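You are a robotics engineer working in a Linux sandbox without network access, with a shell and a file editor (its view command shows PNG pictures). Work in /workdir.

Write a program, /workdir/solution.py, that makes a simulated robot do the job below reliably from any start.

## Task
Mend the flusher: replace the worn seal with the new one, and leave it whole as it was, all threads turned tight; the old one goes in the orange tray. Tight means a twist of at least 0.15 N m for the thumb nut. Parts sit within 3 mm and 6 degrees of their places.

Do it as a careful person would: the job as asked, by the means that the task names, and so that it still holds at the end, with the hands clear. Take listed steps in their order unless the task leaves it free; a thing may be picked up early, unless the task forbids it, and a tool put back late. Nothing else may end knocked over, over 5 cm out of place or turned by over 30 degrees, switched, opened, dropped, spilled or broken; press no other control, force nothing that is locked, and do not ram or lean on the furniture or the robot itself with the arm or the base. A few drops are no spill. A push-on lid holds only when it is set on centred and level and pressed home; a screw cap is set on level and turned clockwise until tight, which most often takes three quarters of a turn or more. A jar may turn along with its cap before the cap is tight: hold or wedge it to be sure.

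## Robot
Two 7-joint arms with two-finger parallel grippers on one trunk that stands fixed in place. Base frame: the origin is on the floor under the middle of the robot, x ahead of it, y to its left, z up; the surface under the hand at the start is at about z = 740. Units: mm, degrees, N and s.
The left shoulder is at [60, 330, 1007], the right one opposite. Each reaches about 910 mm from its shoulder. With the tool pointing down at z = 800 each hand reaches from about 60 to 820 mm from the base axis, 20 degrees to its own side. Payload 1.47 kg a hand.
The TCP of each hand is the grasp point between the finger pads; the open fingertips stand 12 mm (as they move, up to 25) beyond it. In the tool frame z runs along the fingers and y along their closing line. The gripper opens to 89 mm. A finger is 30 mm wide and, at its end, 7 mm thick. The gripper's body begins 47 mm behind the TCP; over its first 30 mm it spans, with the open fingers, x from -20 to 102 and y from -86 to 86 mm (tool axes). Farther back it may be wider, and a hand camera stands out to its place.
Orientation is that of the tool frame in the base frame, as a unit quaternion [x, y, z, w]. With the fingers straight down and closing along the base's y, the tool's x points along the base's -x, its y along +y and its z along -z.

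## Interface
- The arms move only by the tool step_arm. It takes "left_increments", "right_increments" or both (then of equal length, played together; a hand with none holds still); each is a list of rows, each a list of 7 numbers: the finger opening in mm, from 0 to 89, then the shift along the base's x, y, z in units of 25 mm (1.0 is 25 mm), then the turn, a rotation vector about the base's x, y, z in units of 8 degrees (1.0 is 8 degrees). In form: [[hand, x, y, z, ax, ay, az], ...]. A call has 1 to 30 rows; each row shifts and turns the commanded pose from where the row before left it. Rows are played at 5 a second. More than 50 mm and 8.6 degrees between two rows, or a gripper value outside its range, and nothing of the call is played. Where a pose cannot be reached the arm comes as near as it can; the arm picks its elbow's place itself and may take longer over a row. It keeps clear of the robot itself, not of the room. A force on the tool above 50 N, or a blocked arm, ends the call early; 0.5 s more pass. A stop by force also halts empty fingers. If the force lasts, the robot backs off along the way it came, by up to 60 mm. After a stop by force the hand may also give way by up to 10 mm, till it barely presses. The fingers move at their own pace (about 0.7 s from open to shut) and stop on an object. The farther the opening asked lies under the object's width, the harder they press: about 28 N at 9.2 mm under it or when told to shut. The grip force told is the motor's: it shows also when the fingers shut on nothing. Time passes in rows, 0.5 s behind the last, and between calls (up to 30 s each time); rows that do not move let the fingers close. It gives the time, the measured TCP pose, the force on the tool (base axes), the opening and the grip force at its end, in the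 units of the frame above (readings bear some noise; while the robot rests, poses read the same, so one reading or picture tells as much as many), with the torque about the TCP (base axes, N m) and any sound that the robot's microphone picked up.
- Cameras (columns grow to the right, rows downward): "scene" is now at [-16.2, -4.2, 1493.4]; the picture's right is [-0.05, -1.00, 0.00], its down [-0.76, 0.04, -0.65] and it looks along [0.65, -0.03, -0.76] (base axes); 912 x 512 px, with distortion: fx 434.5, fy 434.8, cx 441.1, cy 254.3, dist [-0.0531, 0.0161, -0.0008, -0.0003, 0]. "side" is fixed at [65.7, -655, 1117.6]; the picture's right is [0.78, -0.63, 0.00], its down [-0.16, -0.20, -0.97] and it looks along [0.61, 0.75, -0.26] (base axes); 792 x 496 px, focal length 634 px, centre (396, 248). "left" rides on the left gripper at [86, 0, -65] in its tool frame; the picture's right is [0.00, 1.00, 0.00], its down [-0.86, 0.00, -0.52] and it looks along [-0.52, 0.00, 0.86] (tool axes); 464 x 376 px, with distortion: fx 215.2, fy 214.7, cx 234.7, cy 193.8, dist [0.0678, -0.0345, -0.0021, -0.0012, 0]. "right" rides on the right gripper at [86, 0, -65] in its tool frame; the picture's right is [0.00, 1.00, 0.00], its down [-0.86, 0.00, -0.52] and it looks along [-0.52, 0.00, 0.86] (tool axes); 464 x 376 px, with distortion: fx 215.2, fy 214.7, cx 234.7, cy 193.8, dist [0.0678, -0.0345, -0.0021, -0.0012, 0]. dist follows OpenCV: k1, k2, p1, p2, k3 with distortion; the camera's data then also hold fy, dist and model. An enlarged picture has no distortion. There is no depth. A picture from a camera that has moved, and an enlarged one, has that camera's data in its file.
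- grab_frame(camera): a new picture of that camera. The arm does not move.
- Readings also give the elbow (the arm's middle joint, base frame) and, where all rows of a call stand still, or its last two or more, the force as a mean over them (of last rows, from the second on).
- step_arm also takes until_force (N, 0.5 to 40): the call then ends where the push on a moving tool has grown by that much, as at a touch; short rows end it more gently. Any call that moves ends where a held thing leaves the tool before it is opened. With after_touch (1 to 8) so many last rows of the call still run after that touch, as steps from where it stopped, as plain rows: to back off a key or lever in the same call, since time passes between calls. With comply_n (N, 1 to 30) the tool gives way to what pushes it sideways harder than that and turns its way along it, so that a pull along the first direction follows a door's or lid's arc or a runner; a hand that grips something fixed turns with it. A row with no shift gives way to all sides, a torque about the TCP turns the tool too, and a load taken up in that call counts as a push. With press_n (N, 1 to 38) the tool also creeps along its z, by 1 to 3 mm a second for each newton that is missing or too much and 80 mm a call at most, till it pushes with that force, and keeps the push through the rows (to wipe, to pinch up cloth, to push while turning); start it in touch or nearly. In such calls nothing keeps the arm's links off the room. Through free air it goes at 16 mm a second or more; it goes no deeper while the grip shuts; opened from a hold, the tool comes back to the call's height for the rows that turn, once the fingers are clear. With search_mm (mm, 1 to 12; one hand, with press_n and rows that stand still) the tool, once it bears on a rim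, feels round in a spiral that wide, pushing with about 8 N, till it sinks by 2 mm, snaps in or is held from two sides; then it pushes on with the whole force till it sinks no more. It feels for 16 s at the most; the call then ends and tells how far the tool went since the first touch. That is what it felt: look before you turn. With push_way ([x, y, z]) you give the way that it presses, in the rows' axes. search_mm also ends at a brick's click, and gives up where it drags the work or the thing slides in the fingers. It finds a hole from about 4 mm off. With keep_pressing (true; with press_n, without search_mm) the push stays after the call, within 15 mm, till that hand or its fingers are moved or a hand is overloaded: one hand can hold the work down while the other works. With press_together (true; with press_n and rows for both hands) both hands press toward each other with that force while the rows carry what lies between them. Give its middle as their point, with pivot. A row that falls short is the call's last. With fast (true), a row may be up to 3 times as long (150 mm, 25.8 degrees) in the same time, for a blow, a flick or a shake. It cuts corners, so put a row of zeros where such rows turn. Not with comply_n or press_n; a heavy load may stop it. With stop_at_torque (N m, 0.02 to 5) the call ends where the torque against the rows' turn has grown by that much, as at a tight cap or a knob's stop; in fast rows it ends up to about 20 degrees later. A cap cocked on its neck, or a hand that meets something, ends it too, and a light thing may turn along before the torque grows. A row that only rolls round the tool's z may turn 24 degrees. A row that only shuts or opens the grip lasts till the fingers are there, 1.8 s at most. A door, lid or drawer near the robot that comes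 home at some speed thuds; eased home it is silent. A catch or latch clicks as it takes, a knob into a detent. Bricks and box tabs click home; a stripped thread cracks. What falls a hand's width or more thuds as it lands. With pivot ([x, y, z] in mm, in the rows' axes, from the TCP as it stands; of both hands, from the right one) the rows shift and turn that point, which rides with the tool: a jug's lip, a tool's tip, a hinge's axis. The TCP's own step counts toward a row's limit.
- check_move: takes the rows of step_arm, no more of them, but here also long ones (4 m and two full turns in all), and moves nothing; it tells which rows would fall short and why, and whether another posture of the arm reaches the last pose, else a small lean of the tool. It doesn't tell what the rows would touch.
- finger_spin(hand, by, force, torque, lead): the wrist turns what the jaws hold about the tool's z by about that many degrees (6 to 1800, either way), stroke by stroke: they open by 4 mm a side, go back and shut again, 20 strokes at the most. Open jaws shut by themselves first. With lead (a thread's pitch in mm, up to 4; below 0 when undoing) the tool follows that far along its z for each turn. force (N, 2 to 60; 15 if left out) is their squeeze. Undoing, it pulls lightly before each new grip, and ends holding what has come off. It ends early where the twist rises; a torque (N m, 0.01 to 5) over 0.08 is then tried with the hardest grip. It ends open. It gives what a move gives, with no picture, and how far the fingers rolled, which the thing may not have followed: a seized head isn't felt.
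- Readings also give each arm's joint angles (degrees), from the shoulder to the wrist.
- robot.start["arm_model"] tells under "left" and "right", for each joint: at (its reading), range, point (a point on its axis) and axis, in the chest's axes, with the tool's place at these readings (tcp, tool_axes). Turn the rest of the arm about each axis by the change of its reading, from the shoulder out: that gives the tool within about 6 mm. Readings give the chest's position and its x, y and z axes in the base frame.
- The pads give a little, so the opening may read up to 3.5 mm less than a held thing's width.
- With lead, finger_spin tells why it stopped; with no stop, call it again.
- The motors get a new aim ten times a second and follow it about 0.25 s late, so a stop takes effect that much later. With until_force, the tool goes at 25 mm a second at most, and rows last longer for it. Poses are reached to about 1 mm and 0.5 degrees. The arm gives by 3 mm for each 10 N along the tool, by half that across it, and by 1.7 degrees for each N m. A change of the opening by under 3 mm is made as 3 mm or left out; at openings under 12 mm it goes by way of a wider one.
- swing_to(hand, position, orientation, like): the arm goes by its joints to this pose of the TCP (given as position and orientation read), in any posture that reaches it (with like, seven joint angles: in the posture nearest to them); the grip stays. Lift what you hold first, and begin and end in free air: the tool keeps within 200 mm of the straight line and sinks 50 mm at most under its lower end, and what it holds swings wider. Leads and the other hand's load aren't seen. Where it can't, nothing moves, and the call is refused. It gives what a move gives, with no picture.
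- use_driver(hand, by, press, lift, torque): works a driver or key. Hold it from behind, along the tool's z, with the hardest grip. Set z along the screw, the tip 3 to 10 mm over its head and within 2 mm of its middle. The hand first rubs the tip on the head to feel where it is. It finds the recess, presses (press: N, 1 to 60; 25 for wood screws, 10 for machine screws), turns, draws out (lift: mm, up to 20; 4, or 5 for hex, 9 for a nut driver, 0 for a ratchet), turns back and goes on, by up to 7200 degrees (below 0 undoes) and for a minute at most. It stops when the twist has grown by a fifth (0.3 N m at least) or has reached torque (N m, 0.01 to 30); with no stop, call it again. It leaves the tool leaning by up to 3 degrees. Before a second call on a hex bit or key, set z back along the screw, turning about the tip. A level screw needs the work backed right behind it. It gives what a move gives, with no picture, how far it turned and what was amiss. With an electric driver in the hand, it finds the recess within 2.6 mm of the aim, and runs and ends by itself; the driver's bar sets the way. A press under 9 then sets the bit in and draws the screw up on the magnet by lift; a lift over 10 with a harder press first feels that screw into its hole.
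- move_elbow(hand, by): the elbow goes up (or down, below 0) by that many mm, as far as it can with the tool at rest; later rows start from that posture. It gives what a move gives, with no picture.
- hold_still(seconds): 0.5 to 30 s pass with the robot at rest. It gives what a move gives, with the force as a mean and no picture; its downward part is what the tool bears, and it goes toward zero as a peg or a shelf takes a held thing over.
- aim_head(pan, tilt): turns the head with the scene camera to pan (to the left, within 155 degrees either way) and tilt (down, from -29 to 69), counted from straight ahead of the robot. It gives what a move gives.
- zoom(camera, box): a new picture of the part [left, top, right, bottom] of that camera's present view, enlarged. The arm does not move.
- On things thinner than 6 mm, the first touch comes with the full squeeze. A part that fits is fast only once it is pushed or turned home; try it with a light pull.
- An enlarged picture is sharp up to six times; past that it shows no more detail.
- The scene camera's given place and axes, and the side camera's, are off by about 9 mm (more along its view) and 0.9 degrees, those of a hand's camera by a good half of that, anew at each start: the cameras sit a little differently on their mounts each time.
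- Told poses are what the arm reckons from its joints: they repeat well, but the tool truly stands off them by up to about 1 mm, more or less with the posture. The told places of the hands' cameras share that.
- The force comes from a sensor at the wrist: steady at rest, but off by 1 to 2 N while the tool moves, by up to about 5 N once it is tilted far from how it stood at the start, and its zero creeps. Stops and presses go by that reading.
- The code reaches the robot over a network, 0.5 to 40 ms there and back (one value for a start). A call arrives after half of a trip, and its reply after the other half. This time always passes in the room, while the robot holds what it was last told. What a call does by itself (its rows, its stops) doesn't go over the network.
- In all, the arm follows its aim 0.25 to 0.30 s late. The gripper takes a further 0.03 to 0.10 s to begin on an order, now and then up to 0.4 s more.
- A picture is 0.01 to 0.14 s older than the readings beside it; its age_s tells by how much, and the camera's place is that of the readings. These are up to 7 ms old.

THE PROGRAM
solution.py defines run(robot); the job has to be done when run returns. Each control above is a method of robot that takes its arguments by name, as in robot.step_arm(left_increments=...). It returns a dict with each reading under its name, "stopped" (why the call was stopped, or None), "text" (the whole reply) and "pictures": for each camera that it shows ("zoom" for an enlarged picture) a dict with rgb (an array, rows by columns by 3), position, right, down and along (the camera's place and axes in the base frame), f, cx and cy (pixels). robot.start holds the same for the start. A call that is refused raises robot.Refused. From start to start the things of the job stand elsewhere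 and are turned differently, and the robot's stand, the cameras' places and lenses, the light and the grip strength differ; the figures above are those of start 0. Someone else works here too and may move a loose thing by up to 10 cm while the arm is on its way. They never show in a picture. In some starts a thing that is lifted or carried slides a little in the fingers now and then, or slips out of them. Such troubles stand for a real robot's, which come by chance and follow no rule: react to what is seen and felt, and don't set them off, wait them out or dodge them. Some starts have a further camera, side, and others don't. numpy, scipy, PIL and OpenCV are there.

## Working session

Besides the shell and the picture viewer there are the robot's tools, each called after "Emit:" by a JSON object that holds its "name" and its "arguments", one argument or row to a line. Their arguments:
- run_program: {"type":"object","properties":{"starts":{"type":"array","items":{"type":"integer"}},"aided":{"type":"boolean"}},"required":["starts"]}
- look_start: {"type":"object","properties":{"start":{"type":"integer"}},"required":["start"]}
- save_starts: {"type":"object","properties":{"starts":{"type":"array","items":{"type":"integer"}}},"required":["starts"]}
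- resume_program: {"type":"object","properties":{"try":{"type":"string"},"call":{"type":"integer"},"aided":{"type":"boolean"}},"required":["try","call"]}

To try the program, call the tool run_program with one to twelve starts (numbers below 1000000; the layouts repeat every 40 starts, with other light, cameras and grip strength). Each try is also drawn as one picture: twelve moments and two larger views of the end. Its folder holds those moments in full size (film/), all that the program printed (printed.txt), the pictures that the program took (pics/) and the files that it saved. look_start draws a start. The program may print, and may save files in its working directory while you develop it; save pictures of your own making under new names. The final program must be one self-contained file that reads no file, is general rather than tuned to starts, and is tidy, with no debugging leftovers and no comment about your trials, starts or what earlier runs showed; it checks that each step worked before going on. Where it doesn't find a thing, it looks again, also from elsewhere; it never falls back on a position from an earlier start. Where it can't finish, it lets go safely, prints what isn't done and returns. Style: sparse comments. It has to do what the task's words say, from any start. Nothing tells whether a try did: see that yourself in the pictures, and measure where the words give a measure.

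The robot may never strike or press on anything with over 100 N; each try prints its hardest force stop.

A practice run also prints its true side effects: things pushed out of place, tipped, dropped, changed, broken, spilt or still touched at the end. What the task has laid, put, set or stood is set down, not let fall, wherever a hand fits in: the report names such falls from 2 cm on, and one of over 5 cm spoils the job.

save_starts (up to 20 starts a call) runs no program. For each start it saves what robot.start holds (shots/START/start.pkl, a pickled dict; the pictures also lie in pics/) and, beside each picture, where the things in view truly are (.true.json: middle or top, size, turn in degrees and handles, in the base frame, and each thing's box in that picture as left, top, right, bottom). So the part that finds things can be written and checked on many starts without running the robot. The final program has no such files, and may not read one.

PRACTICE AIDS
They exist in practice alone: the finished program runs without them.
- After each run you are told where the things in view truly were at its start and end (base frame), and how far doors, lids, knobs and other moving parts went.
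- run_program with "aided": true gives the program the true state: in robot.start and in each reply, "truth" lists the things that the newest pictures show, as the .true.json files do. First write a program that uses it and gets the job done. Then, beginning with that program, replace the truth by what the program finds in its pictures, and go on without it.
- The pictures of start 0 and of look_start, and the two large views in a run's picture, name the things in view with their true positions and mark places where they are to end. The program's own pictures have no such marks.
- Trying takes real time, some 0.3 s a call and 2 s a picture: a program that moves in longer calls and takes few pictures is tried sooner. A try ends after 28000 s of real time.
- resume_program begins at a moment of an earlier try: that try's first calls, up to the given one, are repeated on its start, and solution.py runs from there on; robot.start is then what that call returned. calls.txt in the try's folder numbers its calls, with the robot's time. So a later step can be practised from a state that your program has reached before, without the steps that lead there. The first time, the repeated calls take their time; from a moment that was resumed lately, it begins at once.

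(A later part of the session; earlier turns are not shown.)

Emit:
{"name": "run_program", "arguments": {
  "starts": [3,6,10,16,25,29,30,34,35,38],
  "aided": true
}}

```text
start 3: the program ran to its end; ended at 926 s after 402 calls; force stops 0; side effects: none; picture: runs/020_start3/film.png
truly, at the start (base frame, mm): valve seat middle [493.0, -13.0, 813.0], turned -128.0 degrees; new seal middle [712.0, 362.0, 757.0], turned -103.0 degrees; valve cage middle [493.0, -13.0, 816.0], turned -128.0 degrees; thumb nut middle [493.0, -13.0, 864.0], turned -128.0 degrees; rod cap middle [493.0, -13.0, 884.0], turned -128.0 degrees; worn seal middle [493.0, -13.0, 793.0], turned -128.0 degrees; orange tray top [718.0, -264.0, 744.0], turned -111.0 degrees
truly, at the end (base frame, mm): valve seat middle [493.0, -13.0, 813.0], turned -128.0 degrees; new seal middle [493.0, -14.0, 793.0], turned -145.0 degrees; valve cage middle [493.0, -13.0, 816.0], turned -123.0 degrees; thumb nut middle [493.0, -13.0, 864.0], turned -126.0 degrees; rod cap middle [493.0, -13.0, 884.0], turned -94.0 degrees; worn seal middle [719.0, -261.0, 747.0], turned -166.0 degrees; orange tray top [718.0, -264.0, 744.0], turned -111.0 degrees

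start 6: the program ran to its end; ended at 526 s after 208 calls; force stops 0; side effects: none; picture: runs/020_start6/film.png
truly, at the start (base frame, mm): valve seat middle [547.0, 66.0, 813.0], turned -111.0 degrees; new seal middle [738.0, 477.0, 757.0], turned -103.0 degrees; valve cage middle [547.0, 66.0, 816.0], turned -111.0 degrees; thumb nut middle [547.0, 66.0, 864.0], turned -111.0 degrees; rod cap middle [547.0, 66.0, 884.0], turned -111.0 degrees; worn seal middle [547.0, 66.0, 793.0], turned -111.0 degrees; orange tray top [771.0, -133.0, 744.0], turned -103.0 degrees
truly, at the end (base frame, mm): valve seat middle [546.0, 67.0, 813.0], turned -111.0 degrees; new seal middle [738.0, 477.0, 757.0], turned -103.0 degrees; lift tube middle [431.0, 110.0, 767.0], turned -133.0 degrees; float middle [432.0, 9.0, 754.0], turned -123.0 degrees; valve cage middle [571.0, 210.0, 781.0], turned -94.0 degrees; thumb nut middle [491.0, -71.0, 746.0], turned -113.0 degrees; rod cap middle [473.0, 191.0, 749.0], turned -98.0 degrees; worn seal middle [589.0, -70.0, 743.0], turned -147.0 degrees; orange tray top [771.0, -133.0, 744.0], turned -103.0 degrees
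truly, parts that move: green mailer front wall turns from 90 (shut) to 0 (open) degrees: 0 at the start, 0 to 0 on the way, 0 at the end
Trouble: the right arm didn't get where it was sent (fell short)
Trouble: the right arm didn't get where it was sent (fell short)
Trouble: the right arm didn't get where it was sent (fell short)
Stopped: the right arm didn't get where it was sent (fell short).
Not done: the worn seal isn't in the orange tray.
Not done: the new seal isn't in its place.
Not done: the lift tube isn't in its place.
Not done: the float isn't in its place.
Not done: the valve cage isn't in its place.
Not done: the thumb nut isn't in its place.
Not done: the rod cap isn't in its place.
Not done: the thumb nut isn't tight.

start 10: the program ran to its end; ended at 969 s after 437 calls; force stops 0; side effects: none; picture: runs/020_start10/film.png
truly, at the start (base frame, mm): valve seat middle [699.0, -96.0, 813.0], turned 108.0 degrees; new seal middle [742.0, -518.0, 757.0], turned 88.0 degrees; valve cage middle [699.0, -96.0, 816.0], turned 108.0 degrees; thumb nut middle [699.0, -96.0, 864.0], turned 108.0 degrees; rod cap middle [699.0, -96.0, 884.0], turned 108.0 degrees; worn seal middle [699.0, -96.0, 793.0], turned 108.0 degrees; orange tray top [686.0, 122.0, 744.0], turned 100.0 degrees; flusher leaflet middle [443.0, -158.0, 873.0], turned 93.0 degrees; scrap tray middle [686.0, 122.0, 752.0], turned 100.0 degrees
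truly, at the end (base frame, mm): valve seat middle [699.0, -96.0, 813.0], turned 108.0 degrees; new seal middle [699.0, -96.0, 793.0], turned 169.0 degrees; valve cage middle [699.0, -96.0, 816.0], turned 107.0 degrees; thumb nut middle [699.0, -96.0, 864.0], turned 109.0 degrees; rod cap middle [699.0, -96.0, 884.0], turned 109.0 degrees; worn seal middle [687.0, 124.0, 747.0], turned 124.0 degrees; orange tray top [686.0, 121.0, 744.0], turned 100.0 degrees; flusher leaflet middle [443.0, -158.0, 873.0], turned 93.0 degrees

start 16: the program ran to its end; ended at 914 s after 408 calls; force stops 0; side effects: none; picture: runs/020_start16/film.png
truly, at the start (base frame, mm): valve seat middle [708.0, 110.0, 813.0], turned -106.0 degrees; new seal middle [695.0, 433.0, 757.0], turned -98.0 degrees; valve cage middle [708.0, 110.0, 816.0], turned -106.0 degrees; thumb nut middle [708.0, 110.0, 864.0], turned -106.0 degrees; rod cap middle [708.0, 110.0, 884.0], turned -106.0 degrees; worn seal middle [708.0, 110.0, 793.0], turned -106.0 degrees; orange tray top [750.0, -143.0, 744.0], turned -61.0 degrees
truly, at the end (base frame, mm): valve seat middle [707.0, 109.0, 813.0], turned -106.0 degrees; new seal middle [708.0, 109.0, 793.0], turned -127.0 degrees; valve cage middle [708.0, 109.0, 816.0], turned -102.0 degrees; thumb nut middle [707.0, 109.0, 864.0], turned -106.0 degrees; rod cap middle [707.0, 109.0, 884.0], turned -105.0 degrees; worn seal middle [750.0, -142.0, 747.0], turned -121.0 degrees; orange tray top [750.0, -143.0, 744.0], turned -61.0 degrees

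start 25: the program ran to its end; ended at 900 s after 411 calls; force stops 0; side effects: none; picture: runs/020_start25/film.png
truly, at the start (base frame, mm): valve seat middle [539.0, 123.0, 813.0], turned -110.0 degrees; new seal middle [600.0, 517.0, 757.0], turned -81.0 degrees; valve cage middle [539.0, 123.0, 816.0], turned -110.0 degrees; thumb nut middle [539.0, 123.0, 864.0], turned -110.0 degrees; rod cap middle [539.0, 123.0, 884.0], turned -110.0 degrees; worn seal middle [539.0, 123.0, 793.0], turned -110.0 degrees; orange tray top [593.0, -115.0, 744.0], turned -105.0 degrees; scrap tray middle [593.0, -115.0, 752.0], turned -105.0 degrees
truly, at the end (base frame, mm): valve seat middle [538.0, 122.0, 813.0], turned -111.0 degrees; new seal middle [538.0, 122.0, 793.0], turned -127.0 degrees; valve cage middle [538.0, 122.0, 816.0], turned -111.0 degrees; thumb nut middle [538.0, 122.0, 864.0], turned -113.0 degrees; rod cap middle [538.0, 122.0, 884.0], turned -108.0 degrees; worn seal middle [599.0, -117.0, 747.0], turned -106.0 degrees; orange tray top [593.0, -116.0, 744.0], turned -105.0 degrees
Trouble: the float has left the hand

start 29: the program ran to its end; ended at 535 s after 219 calls; force stops 0; side effects: none; picture: runs/020_start29/film.png
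truly, at the start (base frame, mm): valve seat middle [720.0, 193.0, 813.0], turned -115.0 degrees; new seal middle [732.0, 377.0, 757.0], turned -96.0 degrees; valve cage middle [720.0, 193.0, 816.0], turned -115.0 degrees; thumb nut middle [720.0, 193.0, 864.0], turned -115.0 degrees; rod cap middle [720.0, 193.0, 884.0], turned -115.0 degrees; worn seal middle [720.0, 193.0, 793.0], turned -115.0 degrees; orange tray top [644.0, -188.0, 744.0], turned -92.0 degrees
truly, at the end (base frame, mm): valve seat middle [720.0, 193.0, 813.0], turned -116.0 degrees; new seal middle [732.0, 377.0, 757.0], turned -96.0 degrees; lift tube middle [532.0, 330.0, 767.0], turned -104.0 degrees; float middle [571.0, 29.0, 754.0], turned -134.0 degrees; valve cage middle [511.0, 190.0, 781.0], turned -119.0 degrees; thumb nut middle [590.0, 249.0, 746.0], turned -102.0 degrees; rod cap middle [590.0, 129.0, 749.0], turned -125.0 degrees; worn seal middle [711.0, -5.0, 743.0], turned -143.0 degrees; orange tray top [644.0, -188.0, 744.0], turned -92.0 degrees
Trouble: the worn seal has left the hand
Trouble: the worn seal has left the hand
Trouble: the worn seal has left the hand
Trouble: the worn seal has left the hand
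Trouble: the worn seal has left the hand
Trouble: the worn seal has left the hand
Stopped: the worn seal has left the hand.
Not done: the worn seal isn't in the orange tray.
Not done: the new seal isn't in its place.
Not done: the lift tube isn't in its place.
Not done: the float isn't in its place.
Not done: the valve cage isn't in its place.
Not done: the thumb nut isn't in its place.
Not done: the rod cap isn't in its place.
Not done: the thumb nut isn't tight.

start 30: the program ran to its end; ended at 914 s after 419 calls; force stops 0; side effects: none; picture: runs/020_start30/film.png
truly, at the start (base frame, mm): valve seat middle [569.0, 357.0, 813.0], turned -136.0 degrees; new seal middle [668.0, 502.0, 757.0], turned -109.0 degrees; valve cage middle [569.0, 357.0, 816.0], turned -136.0 degrees; thumb nut middle [569.0, 357.0, 864.0], turned -136.0 degrees; rod cap middle [569.0, 357.0, 884.0], turned -136.0 degrees; worn seal middle [569.0, 357.0, 793.0], turned -136.0 degrees; orange tray top [679.0, -75.0, 744.0], turned -79.0 degrees; spares tray middle [668.0, 502.0, 749.0], turned -109.0 degrees
truly, at the end (base frame, mm): valve seat middle [568.0, 357.0, 813.0], turned -138.0 degrees; new seal middle [568.0, 357.0, 793.0], turned -83.0 degrees; valve cage middle [568.0, 357.0, 816.0], turned -138.0 degrees; thumb nut middle [568.0, 357.0, 864.0], turned -153.0 degrees; rod cap middle [568.0, 357.0, 884.0], turned -139.0 degrees; worn seal middle [681.0, -72.0, 747.0], turned -176.0 degrees; orange tray top [679.0, -75.0, 744.0], turned -79.0 degrees

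start 34: the program ran to its end; ended at 1011 s after 443 calls; force stops 0; side effects: none; picture: runs/020_start34/film.png
truly, at the start (base frame, mm): valve seat middle [662.0, -174.0, 813.0], turned 117.0 degrees; new seal middle [633.0, -403.0, 757.0], turned 84.0 degrees; valve cage middle [662.0, -174.0, 816.0], turned 117.0 degrees; thumb nut middle [662.0, -174.0, 864.0], turned 117.0 degrees; rod cap middle [662.0, -174.0, 884.0], turned 117.0 degrees; worn seal middle [662.0, -174.0, 793.0], turned 117.0 degrees; orange tray top [627.0, 151.0, 744.0], turned 116.0 degrees; flusher leaflet middle [422.0, -182.0, 873.0], turned 92.0 degrees; scrap tray middle [627.0, 151.0, 752.0], turned 116.0 degrees
truly, at the end (base frame, mm): valve seat middle [662.0, -174.0, 813.0], turned 117.0 degrees; new seal middle [662.0, -174.0, 793.0], turned 106.0 degrees; valve cage middle [662.0, -175.0, 816.0], turned 117.0 degrees; thumb nut middle [662.0, -174.0, 864.0], turned 110.0 degrees; rod cap middle [662.0, -174.0, 884.0], turned 93.0 degrees; worn seal middle [627.0, 155.0, 747.0], turned 160.0 degrees; orange tray top [627.0, 151.0, 744.0], turned 116.0 degrees; flusher leaflet middle [422.0, -182.0, 873.0], turned 92.0 degrees
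Trouble: the rod cap has left the hand

start 35: the program ran to its end; ended at 956 s after 414 calls; force stops 0; side effects: none; picture: runs/020_start35/film.png
truly, at the start (base frame, mm): valve seat middle [664.0, -158.0, 813.0], turned 113.0 degrees; new seal middle [619.0, -388.0, 757.0], turned 74.0 degrees; lift tube middle [664.0, -158.0, 823.0], turned 113.0 degrees; valve cage middle [664.0, -158.0, 816.0], turned 113.0 degrees; thumb nut middle [664.0, -158.0, 864.0], turned 113.0 degrees; rod cap middle [664.0, -158.0, 884.0], turned 113.0 degrees; worn seal middle [664.0, -158.0, 793.0], turned 113.0 degrees; orange tray top [600.0, 199.0, 744.0], turned 77.0 degrees; flusher leaflet middle [420.0, -157.0, 873.0], turned 92.0 degrees; spares tray middle [619.0, -388.0, 749.0], turned 74.0 degrees; scrap tray middle [600.0, 199.0, 752.0], turned 77.0 degrees
truly, at the end (base frame, mm): valve seat middle [664.0, -158.0, 813.0], turned 111.0 degrees; new seal middle [665.0, -159.0, 793.0], turned 115.0 degrees; lift tube middle [665.0, -159.0, 823.0], turned 111.0 degrees; valve cage middle [665.0, -159.0, 816.0], turned 112.0 degrees; thumb nut middle [664.0, -158.0, 864.0], turned 107.0 degrees; rod cap middle [664.0, -158.0, 884.0], turned 114.0 degrees; worn seal middle [602.0, 203.0, 747.0], turned 113.0 degrees; orange tray top [600.0, 199.0, 744.0], turned 77.0 degrees; flusher leaflet middle [420.0, -157.0, 873.0], turned 92.0 degrees

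start 38: the program ran to its end; ended at 969 s after 434 calls; force stops 0; side effects: none; picture: runs/020_start38/film.png
truly, at the start (base frame, mm): valve seat middle [709.0, -134.0, 813.0], turned 49.0 degrees; new seal middle [628.0, -584.0, 757.0], turned 102.0 degrees; valve cage middle [709.0, -134.0, 816.0], turned 49.0 degrees; thumb nut middle [709.0, -134.0, 864.0], turned 49.0 degrees; rod cap middle [709.0, -134.0, 884.0], turned 49.0 degrees; worn seal middle [709.0, -134.0, 793.0], turned 49.0 degrees; orange tray top [702.0, 121.0, 744.0], turned 74.0 degrees; flusher leaflet middle [435.0, -219.0, 873.0], turned 88.0 degrees
truly, at the end (base frame, mm): valve seat middle [709.0, -134.0, 813.0], turned 49.0 degrees; new seal middle [709.0, -133.0, 793.0], turned 142.0 degrees; valve cage middle [709.0, -134.0, 816.0], turned 49.0 degrees; thumb nut middle [709.0, -134.0, 864.0], turned 39.0 degrees; rod cap middle [709.0, -134.0, 884.0], turned 49.0 degrees; worn seal middle [703.0, 123.0, 747.0], turned 90.0 degrees; orange tray top [702.0, 121.0, 744.0], turned 74.0 degrees; flusher leaflet middle [435.0, -219.0, 873.0], turned 88.0 degrees
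```

```bash
cd /workdir; ls; ls dev; wc -l dev/*.py solution.py; ls -d */ | head -50
```

```text
dev
pics
runs
shots
solution.py
start0
__pycache__
build.py
cur.py
dbg.py
dry.py
ed.py
fitshapes.py
hand.pkl
layouts.pkl
layouts.py
lib.py
m0.png
m1.png
mont.py
off.py
p1_vision.py
p2_arm.py
p3_plan.py
p4_job.py
summ.py
t1.py
t10.py
t11.py
t12.py
t13.py
t14.py
t15.py
t16.py
t17.py
t2.py
t3.py
t4.py
t5.py
t6.py
t7.py
t8.py
t9.py
v.png
vt.py
    22 dev/build.py
  1289 dev/cur.py
    73 dev/dbg.py
   103 dev/dry.py
     9 dev/ed.py
    59 dev/fitshapes.py
    18 dev/layouts.py
    45 dev/lib.py
    16 dev/mont.py
    15 dev/off.py
   414 dev/p1_vision.py
   197 dev/p2_arm.py
   209 dev/p3_plan.py
   752 dev/p4_job.py
     9 dev/summ.py
    24 dev/t1.py
    15 dev/t10.py
    24 dev/t11.py
     8 dev/t12.py
    18 dev/t13.py
    24 dev/t14.py
    17 dev/t15.py
    18 dev/t16.py
    23 dev/t17.py
    21 dev/t2.py
    22 dev/t3.py
    14 dev/t4.py
    16 dev/t5.py
     9 dev/t6.py
    14 dev/t7.py
    30 dev/t8.py
    15 dev/t9.py
    31 dev/vt.py
  1642 solution.py
  5215 total
dev/
pics/
runs/
shots/
start0/
```

```bash
cd /workdir/dev; cat p1_vision.py
```

```text
"""Mend the flusher: take it apart, change the seal, build it up again."""
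from collections import namedtuple

import cv2
import numpy as np
from scipy.spatial import cKDTree
from scipy.spatial.transform import Rotation

UP = np.array([0.0, 0.0, 1.0])
TABLE = 740.0


def unit(v):
    v = np.asarray(v, float)
    return v / np.maximum(np.linalg.norm(v, axis=-1, keepdims=True), 1e-9)


def turn(degrees):
    return cv2.Rodrigues(np.radians(np.asarray(degrees, float)))[0]


def rotvec(matrix):
    return Rotation.from_matrix(matrix).as_rotvec(degrees=True)


def at(p, z):
    return np.array([p[0], p[1], z], float)


def apart(a, b):
    return float(np.hypot(a[0] - b[0], a[1] - b[1]))


def lean(axis):
    return float(np.degrees(np.arccos(np.clip(axis[2], -1, 1))))


def frame_of(axis):
    side = unit(np.cross([0, 1, 0] if abs(axis[1]) < 0.9 else [1, 0, 0], axis))
    return np.column_stack([side, np.cross(axis, side), axis])


def grid(*ranges):
    return np.stack(np.meshgrid(*ranges, indexing="ij"), -1).reshape(-1, len(ranges))


def span(reach, step):
    n = int(round(reach / step))
    return np.arange(-n, n + 1) * float(step)


# ---------------------------------------------------------------- shapes

# bore and mouth: the radii of the holes in its upper and its lower face
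Drum = namedtuple("Drum", "r low high bevel bore mouth", defaults=(0.0, 0.0, 0.0))


class Shape:
    """A round body as a stack of drums, from the middle of its underside; screens only hide its edges."""

    def __init__(self, *drums, screens=(), squash=np.eye(3)):
        self.drums, self.screens, self.squash = drums, screens, squash
        self.height = max(d.high for d in drums)
        self.radius = max(d.r for d in drums)
        self.brim = max((d.high for d in drums if d.r > 20), default=0)

    def __add__(self, other):
        return Shape(*self.drums, *other.drums)

    def raised(self, z):
        return Shape(*(d._replace(low=d.low + z, high=d.high + z) for d in self.drums))

    def amid(self, other):
        return Shape(*self.drums, screens=other.drums)

    def squeezed(self, axes, share):
        """Narrower along the y of these axes."""
        return Shape(*self.drums, squash=axes @ np.diag([1.0, share, 1.0]) @ axes.T)

    def hides(self, points, eye):
        way = eye - points
        rise = np.where(np.abs(way[:, 2]) < 1e-6, 1e-6, way[:, 2])
        nearest = -(points[:, :2] * way[:, :2]).sum(1) / ((way[:, :2] ** 2).sum(1) + 1e-9)
        z = points[:, 2] + 0.05 * np.sign(rise)
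        hidden = np.zeros(len(points), bool)
        for d in self.drums + self.screens:
            for r, low, high in ((d.r, d.low + d.bevel, d.high - d.bevel), (d.r - d.bevel, d.low, d.high)):
                a, b = (low - z) / rise, (high - z) / rise
                first, last = np.maximum(np.minimum(a, b), 0), np.maximum(a, b)
                t = np.clip(nearest, first, last)[:, None]
                hidden |= (last > first) & (np.linalg.norm(points[:, :2] + t * way[:, :2], axis=1) < r - 0.05)
        return hidden

    def outline(self, base, axis, eye, gap):
        """Points and tangents of the edges that can be seen from the eye."""
        frame = frame_of(axis)
        eye = (eye - base) @ frame
        points, tangents = [], []
        for d in self.drums:
            rims = {(d.mouth, d.low), (d.r, d.low + d.bevel), (d.r, d.high - d.bevel), (d.r - d.bevel, d.high),
                    (d.bore, d.high)}
            for r, z in sorted(rims):
                if r > 0:
                    a = np.linspace(0, 2 * np.pi, max(12, int(2 * np.pi * np.sqrt(12 * r) / gap)), endpoint=False)
                    points.append(np.column_stack([r * np.cos(a), r * np.sin(a), np.full(len(a), z)]))
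                    tangents.append(np.column_stack([-np.sin(a), np.cos(a), 0 * a]))
            away = np.hypot(*eye[:2])
            if away > 1.2 * d.r:
                z = np.arange(d.low + d.bevel + gap / 2, d.high - d.bevel, 1.5 * gap)
                for a in np.arctan2(eye[1], eye[0]) + np.array([1, -1]) * np.arccos(d.r / away):
                    points.append(np.column_stack([0 * z + d.r * np.cos(a), 0 * z + d.r * np.sin(a), z]))
                    tangents.append(np.tile(UP, (len(z), 1)))
        points, tangents = np.vstack(points), np.vstack(tangents)
        seen = ~self.hides(points, eye)
        return base + points[seen] @ frame.T @ self.squash, tangents[seen] @ frame.T @ self.squash


SEAT = Shape(Drum(56, 0, 18, 2), Drum(34.7, 31, 35), Drum(25.25, 35, 41, 1.7), Drum(16, 41, 50), Drum(4, 50, 146, 1.2))
SEAL = Shape(Drum(24, 0, 6, 0.9, 5.9, 5.9))
TUBE = Shape(Drum(22, 0, 4, 0, 0, 4.9), Drum(16, 4, 16), Drum(12, 16, 54, 1.2, 4.9))
FLOAT = Shape(Drum(22, 0, 28, 2, 12.75, 12.75))
CAGE = Shape(Drum(29, 0, 83, 1.25, 4.8, 26))
NUT = Shape(Drum(14.6, 0, 12, 0.5, 4.6, 4.6))
CAP = Shape(Drum(11, 0, 17, 1.2, 0, 4.2))


# ---------------------------------------------------------------- pictures

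def fingertip(opening):
    """How far the fingertips stand beyond the TCP."""
    return float(np.interp(opening, [0, 22, 30, 45, 58, 75, 89], [25.0, 25.3, 25.0, 23.7, 21.7, 17.4, 12.7]))


class View:
    """A picture with its camera; mount is the camera's shift and turn from its told place."""

    def __init__(self, picture, mount=None, fingers=None):
        self.rgb = np.ascontiguousarray(picture["rgb"]).astype(np.float32)
        self.told = np.array(picture["position"], float)
        self.told_axes = Rotation.from_matrix(
            np.column_stack([picture["right"], picture["down"], picture["along"]])).as_matrix()
        self.f = np.array([picture["f"], picture.get("fy", picture["f"])], float)
        self.c = np.array([picture["cx"], picture["cy"]], float) - 0.5
        self.dist = np.array(picture.get("dist", np.zeros(5)), float)
        self.size = np.array(self.rgb.shape[1::-1])
        self.fingers, self.load = fingers, None
        self.fields = {}
        self.smooth = cv2.GaussianBlur(self.rgb, (0, 0), 0.9)
        self.set_mount(np.zeros(6) if mount is None else mount)

    def set_mount(self, mount):
        self.eye = self.told + self.told_axes @ mount[:3]
        self.axes = self.told_axes @ turn(mount[3:])

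    def project(self, points):
        q = (points - self.eye) @ self.axes
        depth = np.maximum(q[..., 2], 1e-3)
        x, y = q[..., 0] / depth, q[..., 1] / depth
        if self.dist.any():
            k1, k2, p1, p2, k3 = self.dist
            r2 = np.minimum(x * x + y * y, 2.5)
            s = 1 + r2 * (k1 + r2 * (k2 + r2 * k3))
            x, y = x * s + 2 * p1 * x * y + p2 * (r2 + 2 * x * x), y * s + p1 * (r2 + 2 * y * y) + 2 * p2 * x * y
        return np.stack([x, y], -1) * self.f + self.c

    def on_level(self, pixel, z):
        lens = np.array([[self.f[0], 0, self.c[0]], [0, self.f[1], self.c[1]], [0, 0, 1]])
        ray = self.axes @ np.append(cv2.undistortPoints(np.array([[pixel]], float), lens, self.dist), 1)
        return self.eye + ray * (z - self.eye[2]) / min(ray[2], -1e-3)

    def scale(self, point):
        """Pixels a millimetre."""
        return self.f[0] / max((point - self.eye) @ self.axes[:, 2], 20)

    def inside(self, pixels, margin=2):
        return ((pixels >= margin) & (pixels < self.size - 1 - margin)).all(-1)

    def behind_hand(self, points):
        hidden = np.zeros(len(points), bool)
        if self.load is not None:
            shape, base, axis = self.load
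            hidden |= shape.hides((points - base) @ frame_of(axis), (self.eye - base) @ frame_of(axis))
        if self.fingers is not None:
            place, axes, opening = self.fingers
            p, eye = (points - place) @ axes, (self.eye - place) @ axes
            for x in np.linspace(-15, 15, 7):
                t = (x - p[:, 0]) / np.where(np.abs(eye[0] - p[:, 0]) < 1e-3, 1e-3, eye[0] - p[:, 0])
                q = p + t[:, None] * (eye - p)
                out = np.abs(q[:, 1]) - opening / 2
                hidden |= (t > 0) & (t < 1) & (q[:, 2] < fingertip(opening)) & (out > 0.3) & (out < 16)
        return hidden

    def edges_of(self, shape, base, axis, gap):
        """The shape's edge points, their pixels and their normals in the picture."""
        points, tangents = shape.outline(base, axis, self.eye, gap)
        pixels = self.project(points)
        way = unit(self.project(points + 0.2 * tangents) - pixels)
        seen = ~self.behind_hand(points)
        return points[seen], pixels[seen], np.column_stack([-way[:, 1], way[:, 0]])[seen]

    def field(self, blur):
        """Each pixel's edge direction as a doubled angle, of length 1 on a clear edge."""
        blur = round(max(blur, 0.8) * 4) / 4
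        if blur not in self.fields:
            soft = cv2.GaussianBlur(self.rgb, (0, 0), blur)
            gx, gy = (cv2.Sobel(soft, cv2.CV_32F, i, 1 - i) * (blur / 8) for i in (1, 0))
            xx, xy, yy = (gx * gx).sum(2), (gx * gy).sum(2), (gy * gy).sum(2)
            floor = 6.0 + 6 * np.median((xx + yy)[::3, ::3])
            self.fields[blur] = ((xx - yy + 2j * xy) / (xx + yy + floor)).astype(np.complex64)
        return self.fields[blur]

    def agreement(self, pixels, normals, blur):
        ij = np.clip(np.rint(pixels), 0, self.size - 1).astype(int)
        value = (self.field(blur)[ij[..., 1], ij[..., 0]] * (normals[..., 0] - 1j * normals[..., 1]) ** 2).real
        return value * self.inside(pixels)

    def offsets(self, pixels, normals, reach):
        """How far along each normal the nearest good edge lies, and how clear it is."""
        steps = span(reach + 1.5, 0.5)
        line = (pixels[:, None] + steps[:, None] * normals[:, None]).astype(np.float32)
        colour = cv2.remap(self.smooth, line[..., 0], line[..., 1], cv2.INTER_CUBIC, borderMode=cv2.BORDER_REPLICATE)
        slope = np.linalg.norm(colour[:, 2:] - colour[:, :-2], axis=2)
        before, middle, after = slope[:, :-2], slope[:, 1:-1], slope[:, 2:]
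        steps = steps[2:-2]
        clear = np.clip(self.agreement(line[:, 2:-2], normals[:, None], 1.0), 0, 1)
        merit = ((middle >= before) & (middle > after)) * clear * middle ** 0.3 * np.exp(-(steps / reach) ** 2)
        k, n = merit.argmax(1), np.arange(len(pixels))
        bend = np.minimum(before[n, k] - 2 * middle[n, k] + after[n, k], -1e-6)
        fine = np.clip(0.25 * (before[n, k] - after[n, k]) / bend, -0.25, 0.25)
        return steps[k] + fine, clear[n, k] * (merit[n, k] > 0)

    def colour_at(self, points):
        ij = np.clip(np.rint(self.project(points)), 0, self.size - 1).astype(int)
        return self.smooth[ij[..., 1], ij[..., 0]]


Fit = namedtuple("Fit", "base axis score mount")


def sweep(view, shape, base, axis, shifts, step):
    """How well the shape's edges agree with the picture at each shift from base."""
    scale = view.scale(base)
    points, _, normals = view.edges_of(shape, base, axis, max(3.0, shape.radius / 6))
    if len(points) < 12:
        return np.zeros(len(shifts))
    scores = []
    for part in np.array_split(shifts, 1 + len(shifts) * len(points) // 150000):
        pixels = view.project(points + part[:, None])
        count = np.maximum(view.inside(pixels).sum(1), 0.6 * len(points))
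        scores.append(view.agreement(pixels, normals, 0.5 * step * scale).sum(1) / count)
    return np.concatenate(scores)


def refine(views, shape, base, axis=UP, give=(5, 5, 0), tip=0.0, mount=None, loose=0.0, reaches=(4, 3, 2, 1.5, 1.5)):
    """Least squares on edges. give (mm), tip (degrees) and loose (the mount) say how far each may be off."""
    sigma = np.concatenate([give, [tip] * 3, loose * np.array([3.5, 3.5, 3.5, 0.4, 0.4, 0.4])])
    x = np.zeros(12)
    if loose:
        x[6:] = mount
    score = 0.0
    for reach in reaches:
        rows, misses, weights, hits = [], [], [], []
        here, way = base + x[:3], turn(x[3:6]) @ axis
        for view in views:
            if loose:
                view.set_mount(x[6:])
            points, pixels, normals = view.edges_of(shape, here, way, 1.2)
            seen = view.inside(pixels, 4)
            if seen.sum() < 20:
                continue
            points, pixels, normals = points[seen], pixels[seen], normals[seen]
            zoom = max(1.0, 0.2 * view.scale(here + shape.height / 2 * way))
            miss, clear = view.offsets(pixels, normals, reach * zoom)
            miss = miss / zoom
            q = (points - view.eye) @ view.axes
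            g = np.column_stack([normals, -(normals * q[:, :2]).sum(1) / q[:, 2]]) * view.f[0] / q[:, 2:] / zoom
            world = g @ view.axes.T
            rows.append(np.hstack([world, np.radians(np.cross(points - here, world)), -g, np.radians(np.cross(g, q))]))
            misses.append(miss)
            weights.append(clear * 120 / len(miss))
            hits.append(np.mean(clear * np.exp(-(miss / 1.3) ** 2)))
        if not rows:
            return Fit(here, way, 0.0, mount)
        rows, misses, weights = np.vstack(rows) * sigma, np.concatenate(misses), np.concatenate(weights)
        held = np.divide(x, sigma, out=np.zeros(12), where=sigma > 0)
        change = np.zeros(12)
        for _ in range(4):
            w = weights / (1 + ((misses - rows @ change) / (0.4 * reach)) ** 2)
            change = np.linalg.solve(rows.T @ (rows * w[:, None]) + np.eye(12), rows.T @ (w * misses) - held)
        x += change * sigma
        score = float(np.mean(hits))
    return Fit(base + x[:3], turn(x[3:6]) @ axis, score, x[6:] if loose else mount)


def search(view, shape, centre, radius, depth=0.0, axis=UP, tip=0.0, keep=3):
    """Fits of the shape within radius of centre and depth of its height, the best first."""
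    step = max(1.0, 1.3 / view.scale(centre), radius / 90)
    tile = min(radius, 24.0)
    local = grid(span(tile, step), span(tile, step), span(depth, 1.5 * step))
    places, scores = [], []
    for shift in grid(*[span(np.ceil(radius / (2 * tile) - 0.5) * 2 * tile, 2 * tile)] * 2, [0.0]):
        ends = view.project(centre + shift + np.outer([0, shape.height], axis))
        if np.linalg.norm(shift) < radius + 1.42 * tile and view.inside(ends, -tile * view.scale(centre)).any():
            places.append(centre + shift + local)
            scores.append(sweep(view, shape, centre + shift, axis, local, step))
    if not places:
        return []
    places, scores = np.vstack(places), np.concatenate(scores)
    fits = []
    for _ in range(keep):
        best = places[scores.argmax()]
        scores[np.linalg.norm(places - best, axis=1) < 3 * step] = -1
        near = grid(*[span(1.5 * step, step / 3)] * 2, span(min(depth, 1.5 * step), step / 2))
        best = best + near[sweep(view, shape, best, axis, near, step / 3).argmax()]
        fits.append(refine([view], shape, best, axis, (5, 5, min(depth, 5)), tip))
    return sorted(fits, key=lambda fit: -fit.score)


# ---------------------------------------------------------------- colours, tray, leaflet and table

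# lowest hue, highest hue, lowest saturation
COLOURS = {"blue": (203, 232, 0.42), "green": (85, 145, 0.42), "yellow": (36, 62, 0.55),
           "orange": (15, 36, 0.52), "red": (345, 373, 0.5)}


def coloured(rgb, colour, glare=0.0):
    hsv = cv2.cvtColor(np.clip(rgb, 0, 255).reshape(-1, 1, 3) / np.float32(255), cv2.COLOR_RGB2HSV)
    hue, saturation, value = np.moveaxis(hsv.reshape(rgb.shape), -1, 0)
    if colour == "dark":
        return (saturation < 0.45) & (value < 0.52)
    if colour == "white":
        return (saturation < 0.3) & (value > 0.2)
    low, high, least = COLOURS[colour]
    return ((hue - low) % 360 < high - low) & (saturation > least - glare) & (value > 0.13)


def patches(view, colour, z, area):
    """Places at height z of the colour's patches that are about that large (mm2), the likeliest first."""
    mask = cv2.morphologyEx(coloured(view.smooth, colour).astype(np.uint8), cv2.MORPH_CLOSE, np.ones((3, 3)))
    count, _, stats, middles = cv2.connectedComponentsWithStats(mask)
    found = []
    for i in range(1, count):
        if stats[i, 4] >= 6:
            place = view.on_level(middles[i], z)
            misfit = abs(np.log(stats[i, 4] / view.scale(place) ** 2 / area))
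            if misfit < 1.0 and 150 < place[0] < 1000 and abs(place[1]) < 850:
                found.append((misfit, place))
    return [place for _, place in sorted(found, key=lambda item: item[0])]


def from_above(view, centre, reach, step):
    """The picture laid on the level of centre: places, colours and what is in view."""
    side = span(reach, step)
    places = (centre + grid(side, side, [0.0])).reshape(len(side), len(side), 3)
    pixels = view.project(places).astype(np.float32)
    return places, cv2.remap(view.smooth, pixels[..., 0], pixels[..., 1], cv2.INTER_LINEAR), view.inside(pixels)


def tray_in(view, near, reach):
    """The middle of what shows of the orange tray, at its floor, and whether that is all of it."""
    places, rgb, seen = from_above(view, at(near, TABLE + 20), reach + 100, 2.0)
    mask = cv2.morphologyEx((coloured(rgb, "orange") & seen).astype(np.uint8), cv2.MORPH_OPEN, np.ones((4, 4)))
    _, labels, stats, _ = cv2.connectedComponentsWithStats(mask)
    points = places[(mask > 0) & (stats[labels, 4] > 100)][:, :2]
    if len(points) < 400:
        return None, False
    points = points[np.linalg.norm(points - np.median(points, axis=0), axis=1) < 135]
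    middle, sides, _ = cv2.minAreaRect(points.astype(np.float32))
    return at(middle, TABLE + 4), 110 < min(sides) and max(sides) < 160


LEAFLET = np.array([[0, -210, 2], [0, 210, 2], [152, 210, 264], [152, -210, 264]], float)


def leaflet_in(view, flusher):
    """The place and heading of the leaflet's leaning board, which faces the flusher."""
    sides = np.roll(LEAFLET, -1, 0) - LEAFLET
    points = (LEAFLET[:, None] + np.linspace(0.05, 0.95, 10)[:, None] * sides[:, None]).reshape(-1, 3)

    def rate(places, heading, blur):
        pixels = view.project(places[:, None] + points @ turn(heading * UP).T).reshape(len(places), 4, 10, 2)
        way = unit(pixels[:, :, -1:] - pixels[:, :, :1])
        return view.agreement(pixels, np.stack([-way[..., 1], way[..., 0]], -1), blur).mean((1, 2))

    rough = []
    for heading in range(0, 360, 3):
        places = at(flusher, TABLE) + grid(np.arange(70.0, 520, 10), span(400, 12), [0.0]) @ turn(heading * UP).T
        places = places[(places[:, 0] > 250) & (places[:, 0] < 1100)]
        if len(places):
            scores = rate(places, heading, 2.5)
            rough += [(scores[i], heading, places[i]) for i in np.argsort(-scores)[:4]]
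    best = (0.0, 0.0, None)
    for _, heading, place in sorted(rough, key=lambda item: -item[0])[:40]:
        places = place + grid(span(15, 3), span(15, 3), [0.0])
        for h in heading + span(2, 1):
            scores = rate(places, h, 1.0)
            best = max(best, (scores.max(), h, places[scores.argmax()]), key=lambda item: item[0])
    return (best[2], best[1]) if best[0] > 0.33 else None


def bare_table(view, near):
    """Places on the table, and for each how far the nearest thing, edge or hidden spot is."""
    step = 5.0
    places, rgb, seen = from_above(view, np.array([600.0, 0.0, TABLE]), 850, step)
    log = np.log(rgb + 8)
    tint = log - log.mean(2, keepdims=True)
    close = np.linalg.norm(places - at(near, TABLE), axis=2) < 250
    light = log.mean(2) - np.median(log.mean(2)[close & seen])
    mask = seen & (np.linalg.norm(tint - np.median(tint[close & seen], axis=0), axis=2) < 0.055)
    mask = cv2.medianBlur((mask & (light > -0.95) & (light < 0.4)).astype(np.uint8), 3)
    _, labels = cv2.connectedComponents(cv2.morphologyEx(mask, cv2.MORPH_OPEN, np.ones((5, 5))))
    table = labels == 1 + np.bincount(labels[close], minlength=2)[1:].argmax()
    room = step * cv2.distanceTransform(table.astype(np.uint8), cv2.DIST_L2, 5)
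    return places[::4, ::4].reshape(-1, 3), room[::4, ::4].ravel()
```

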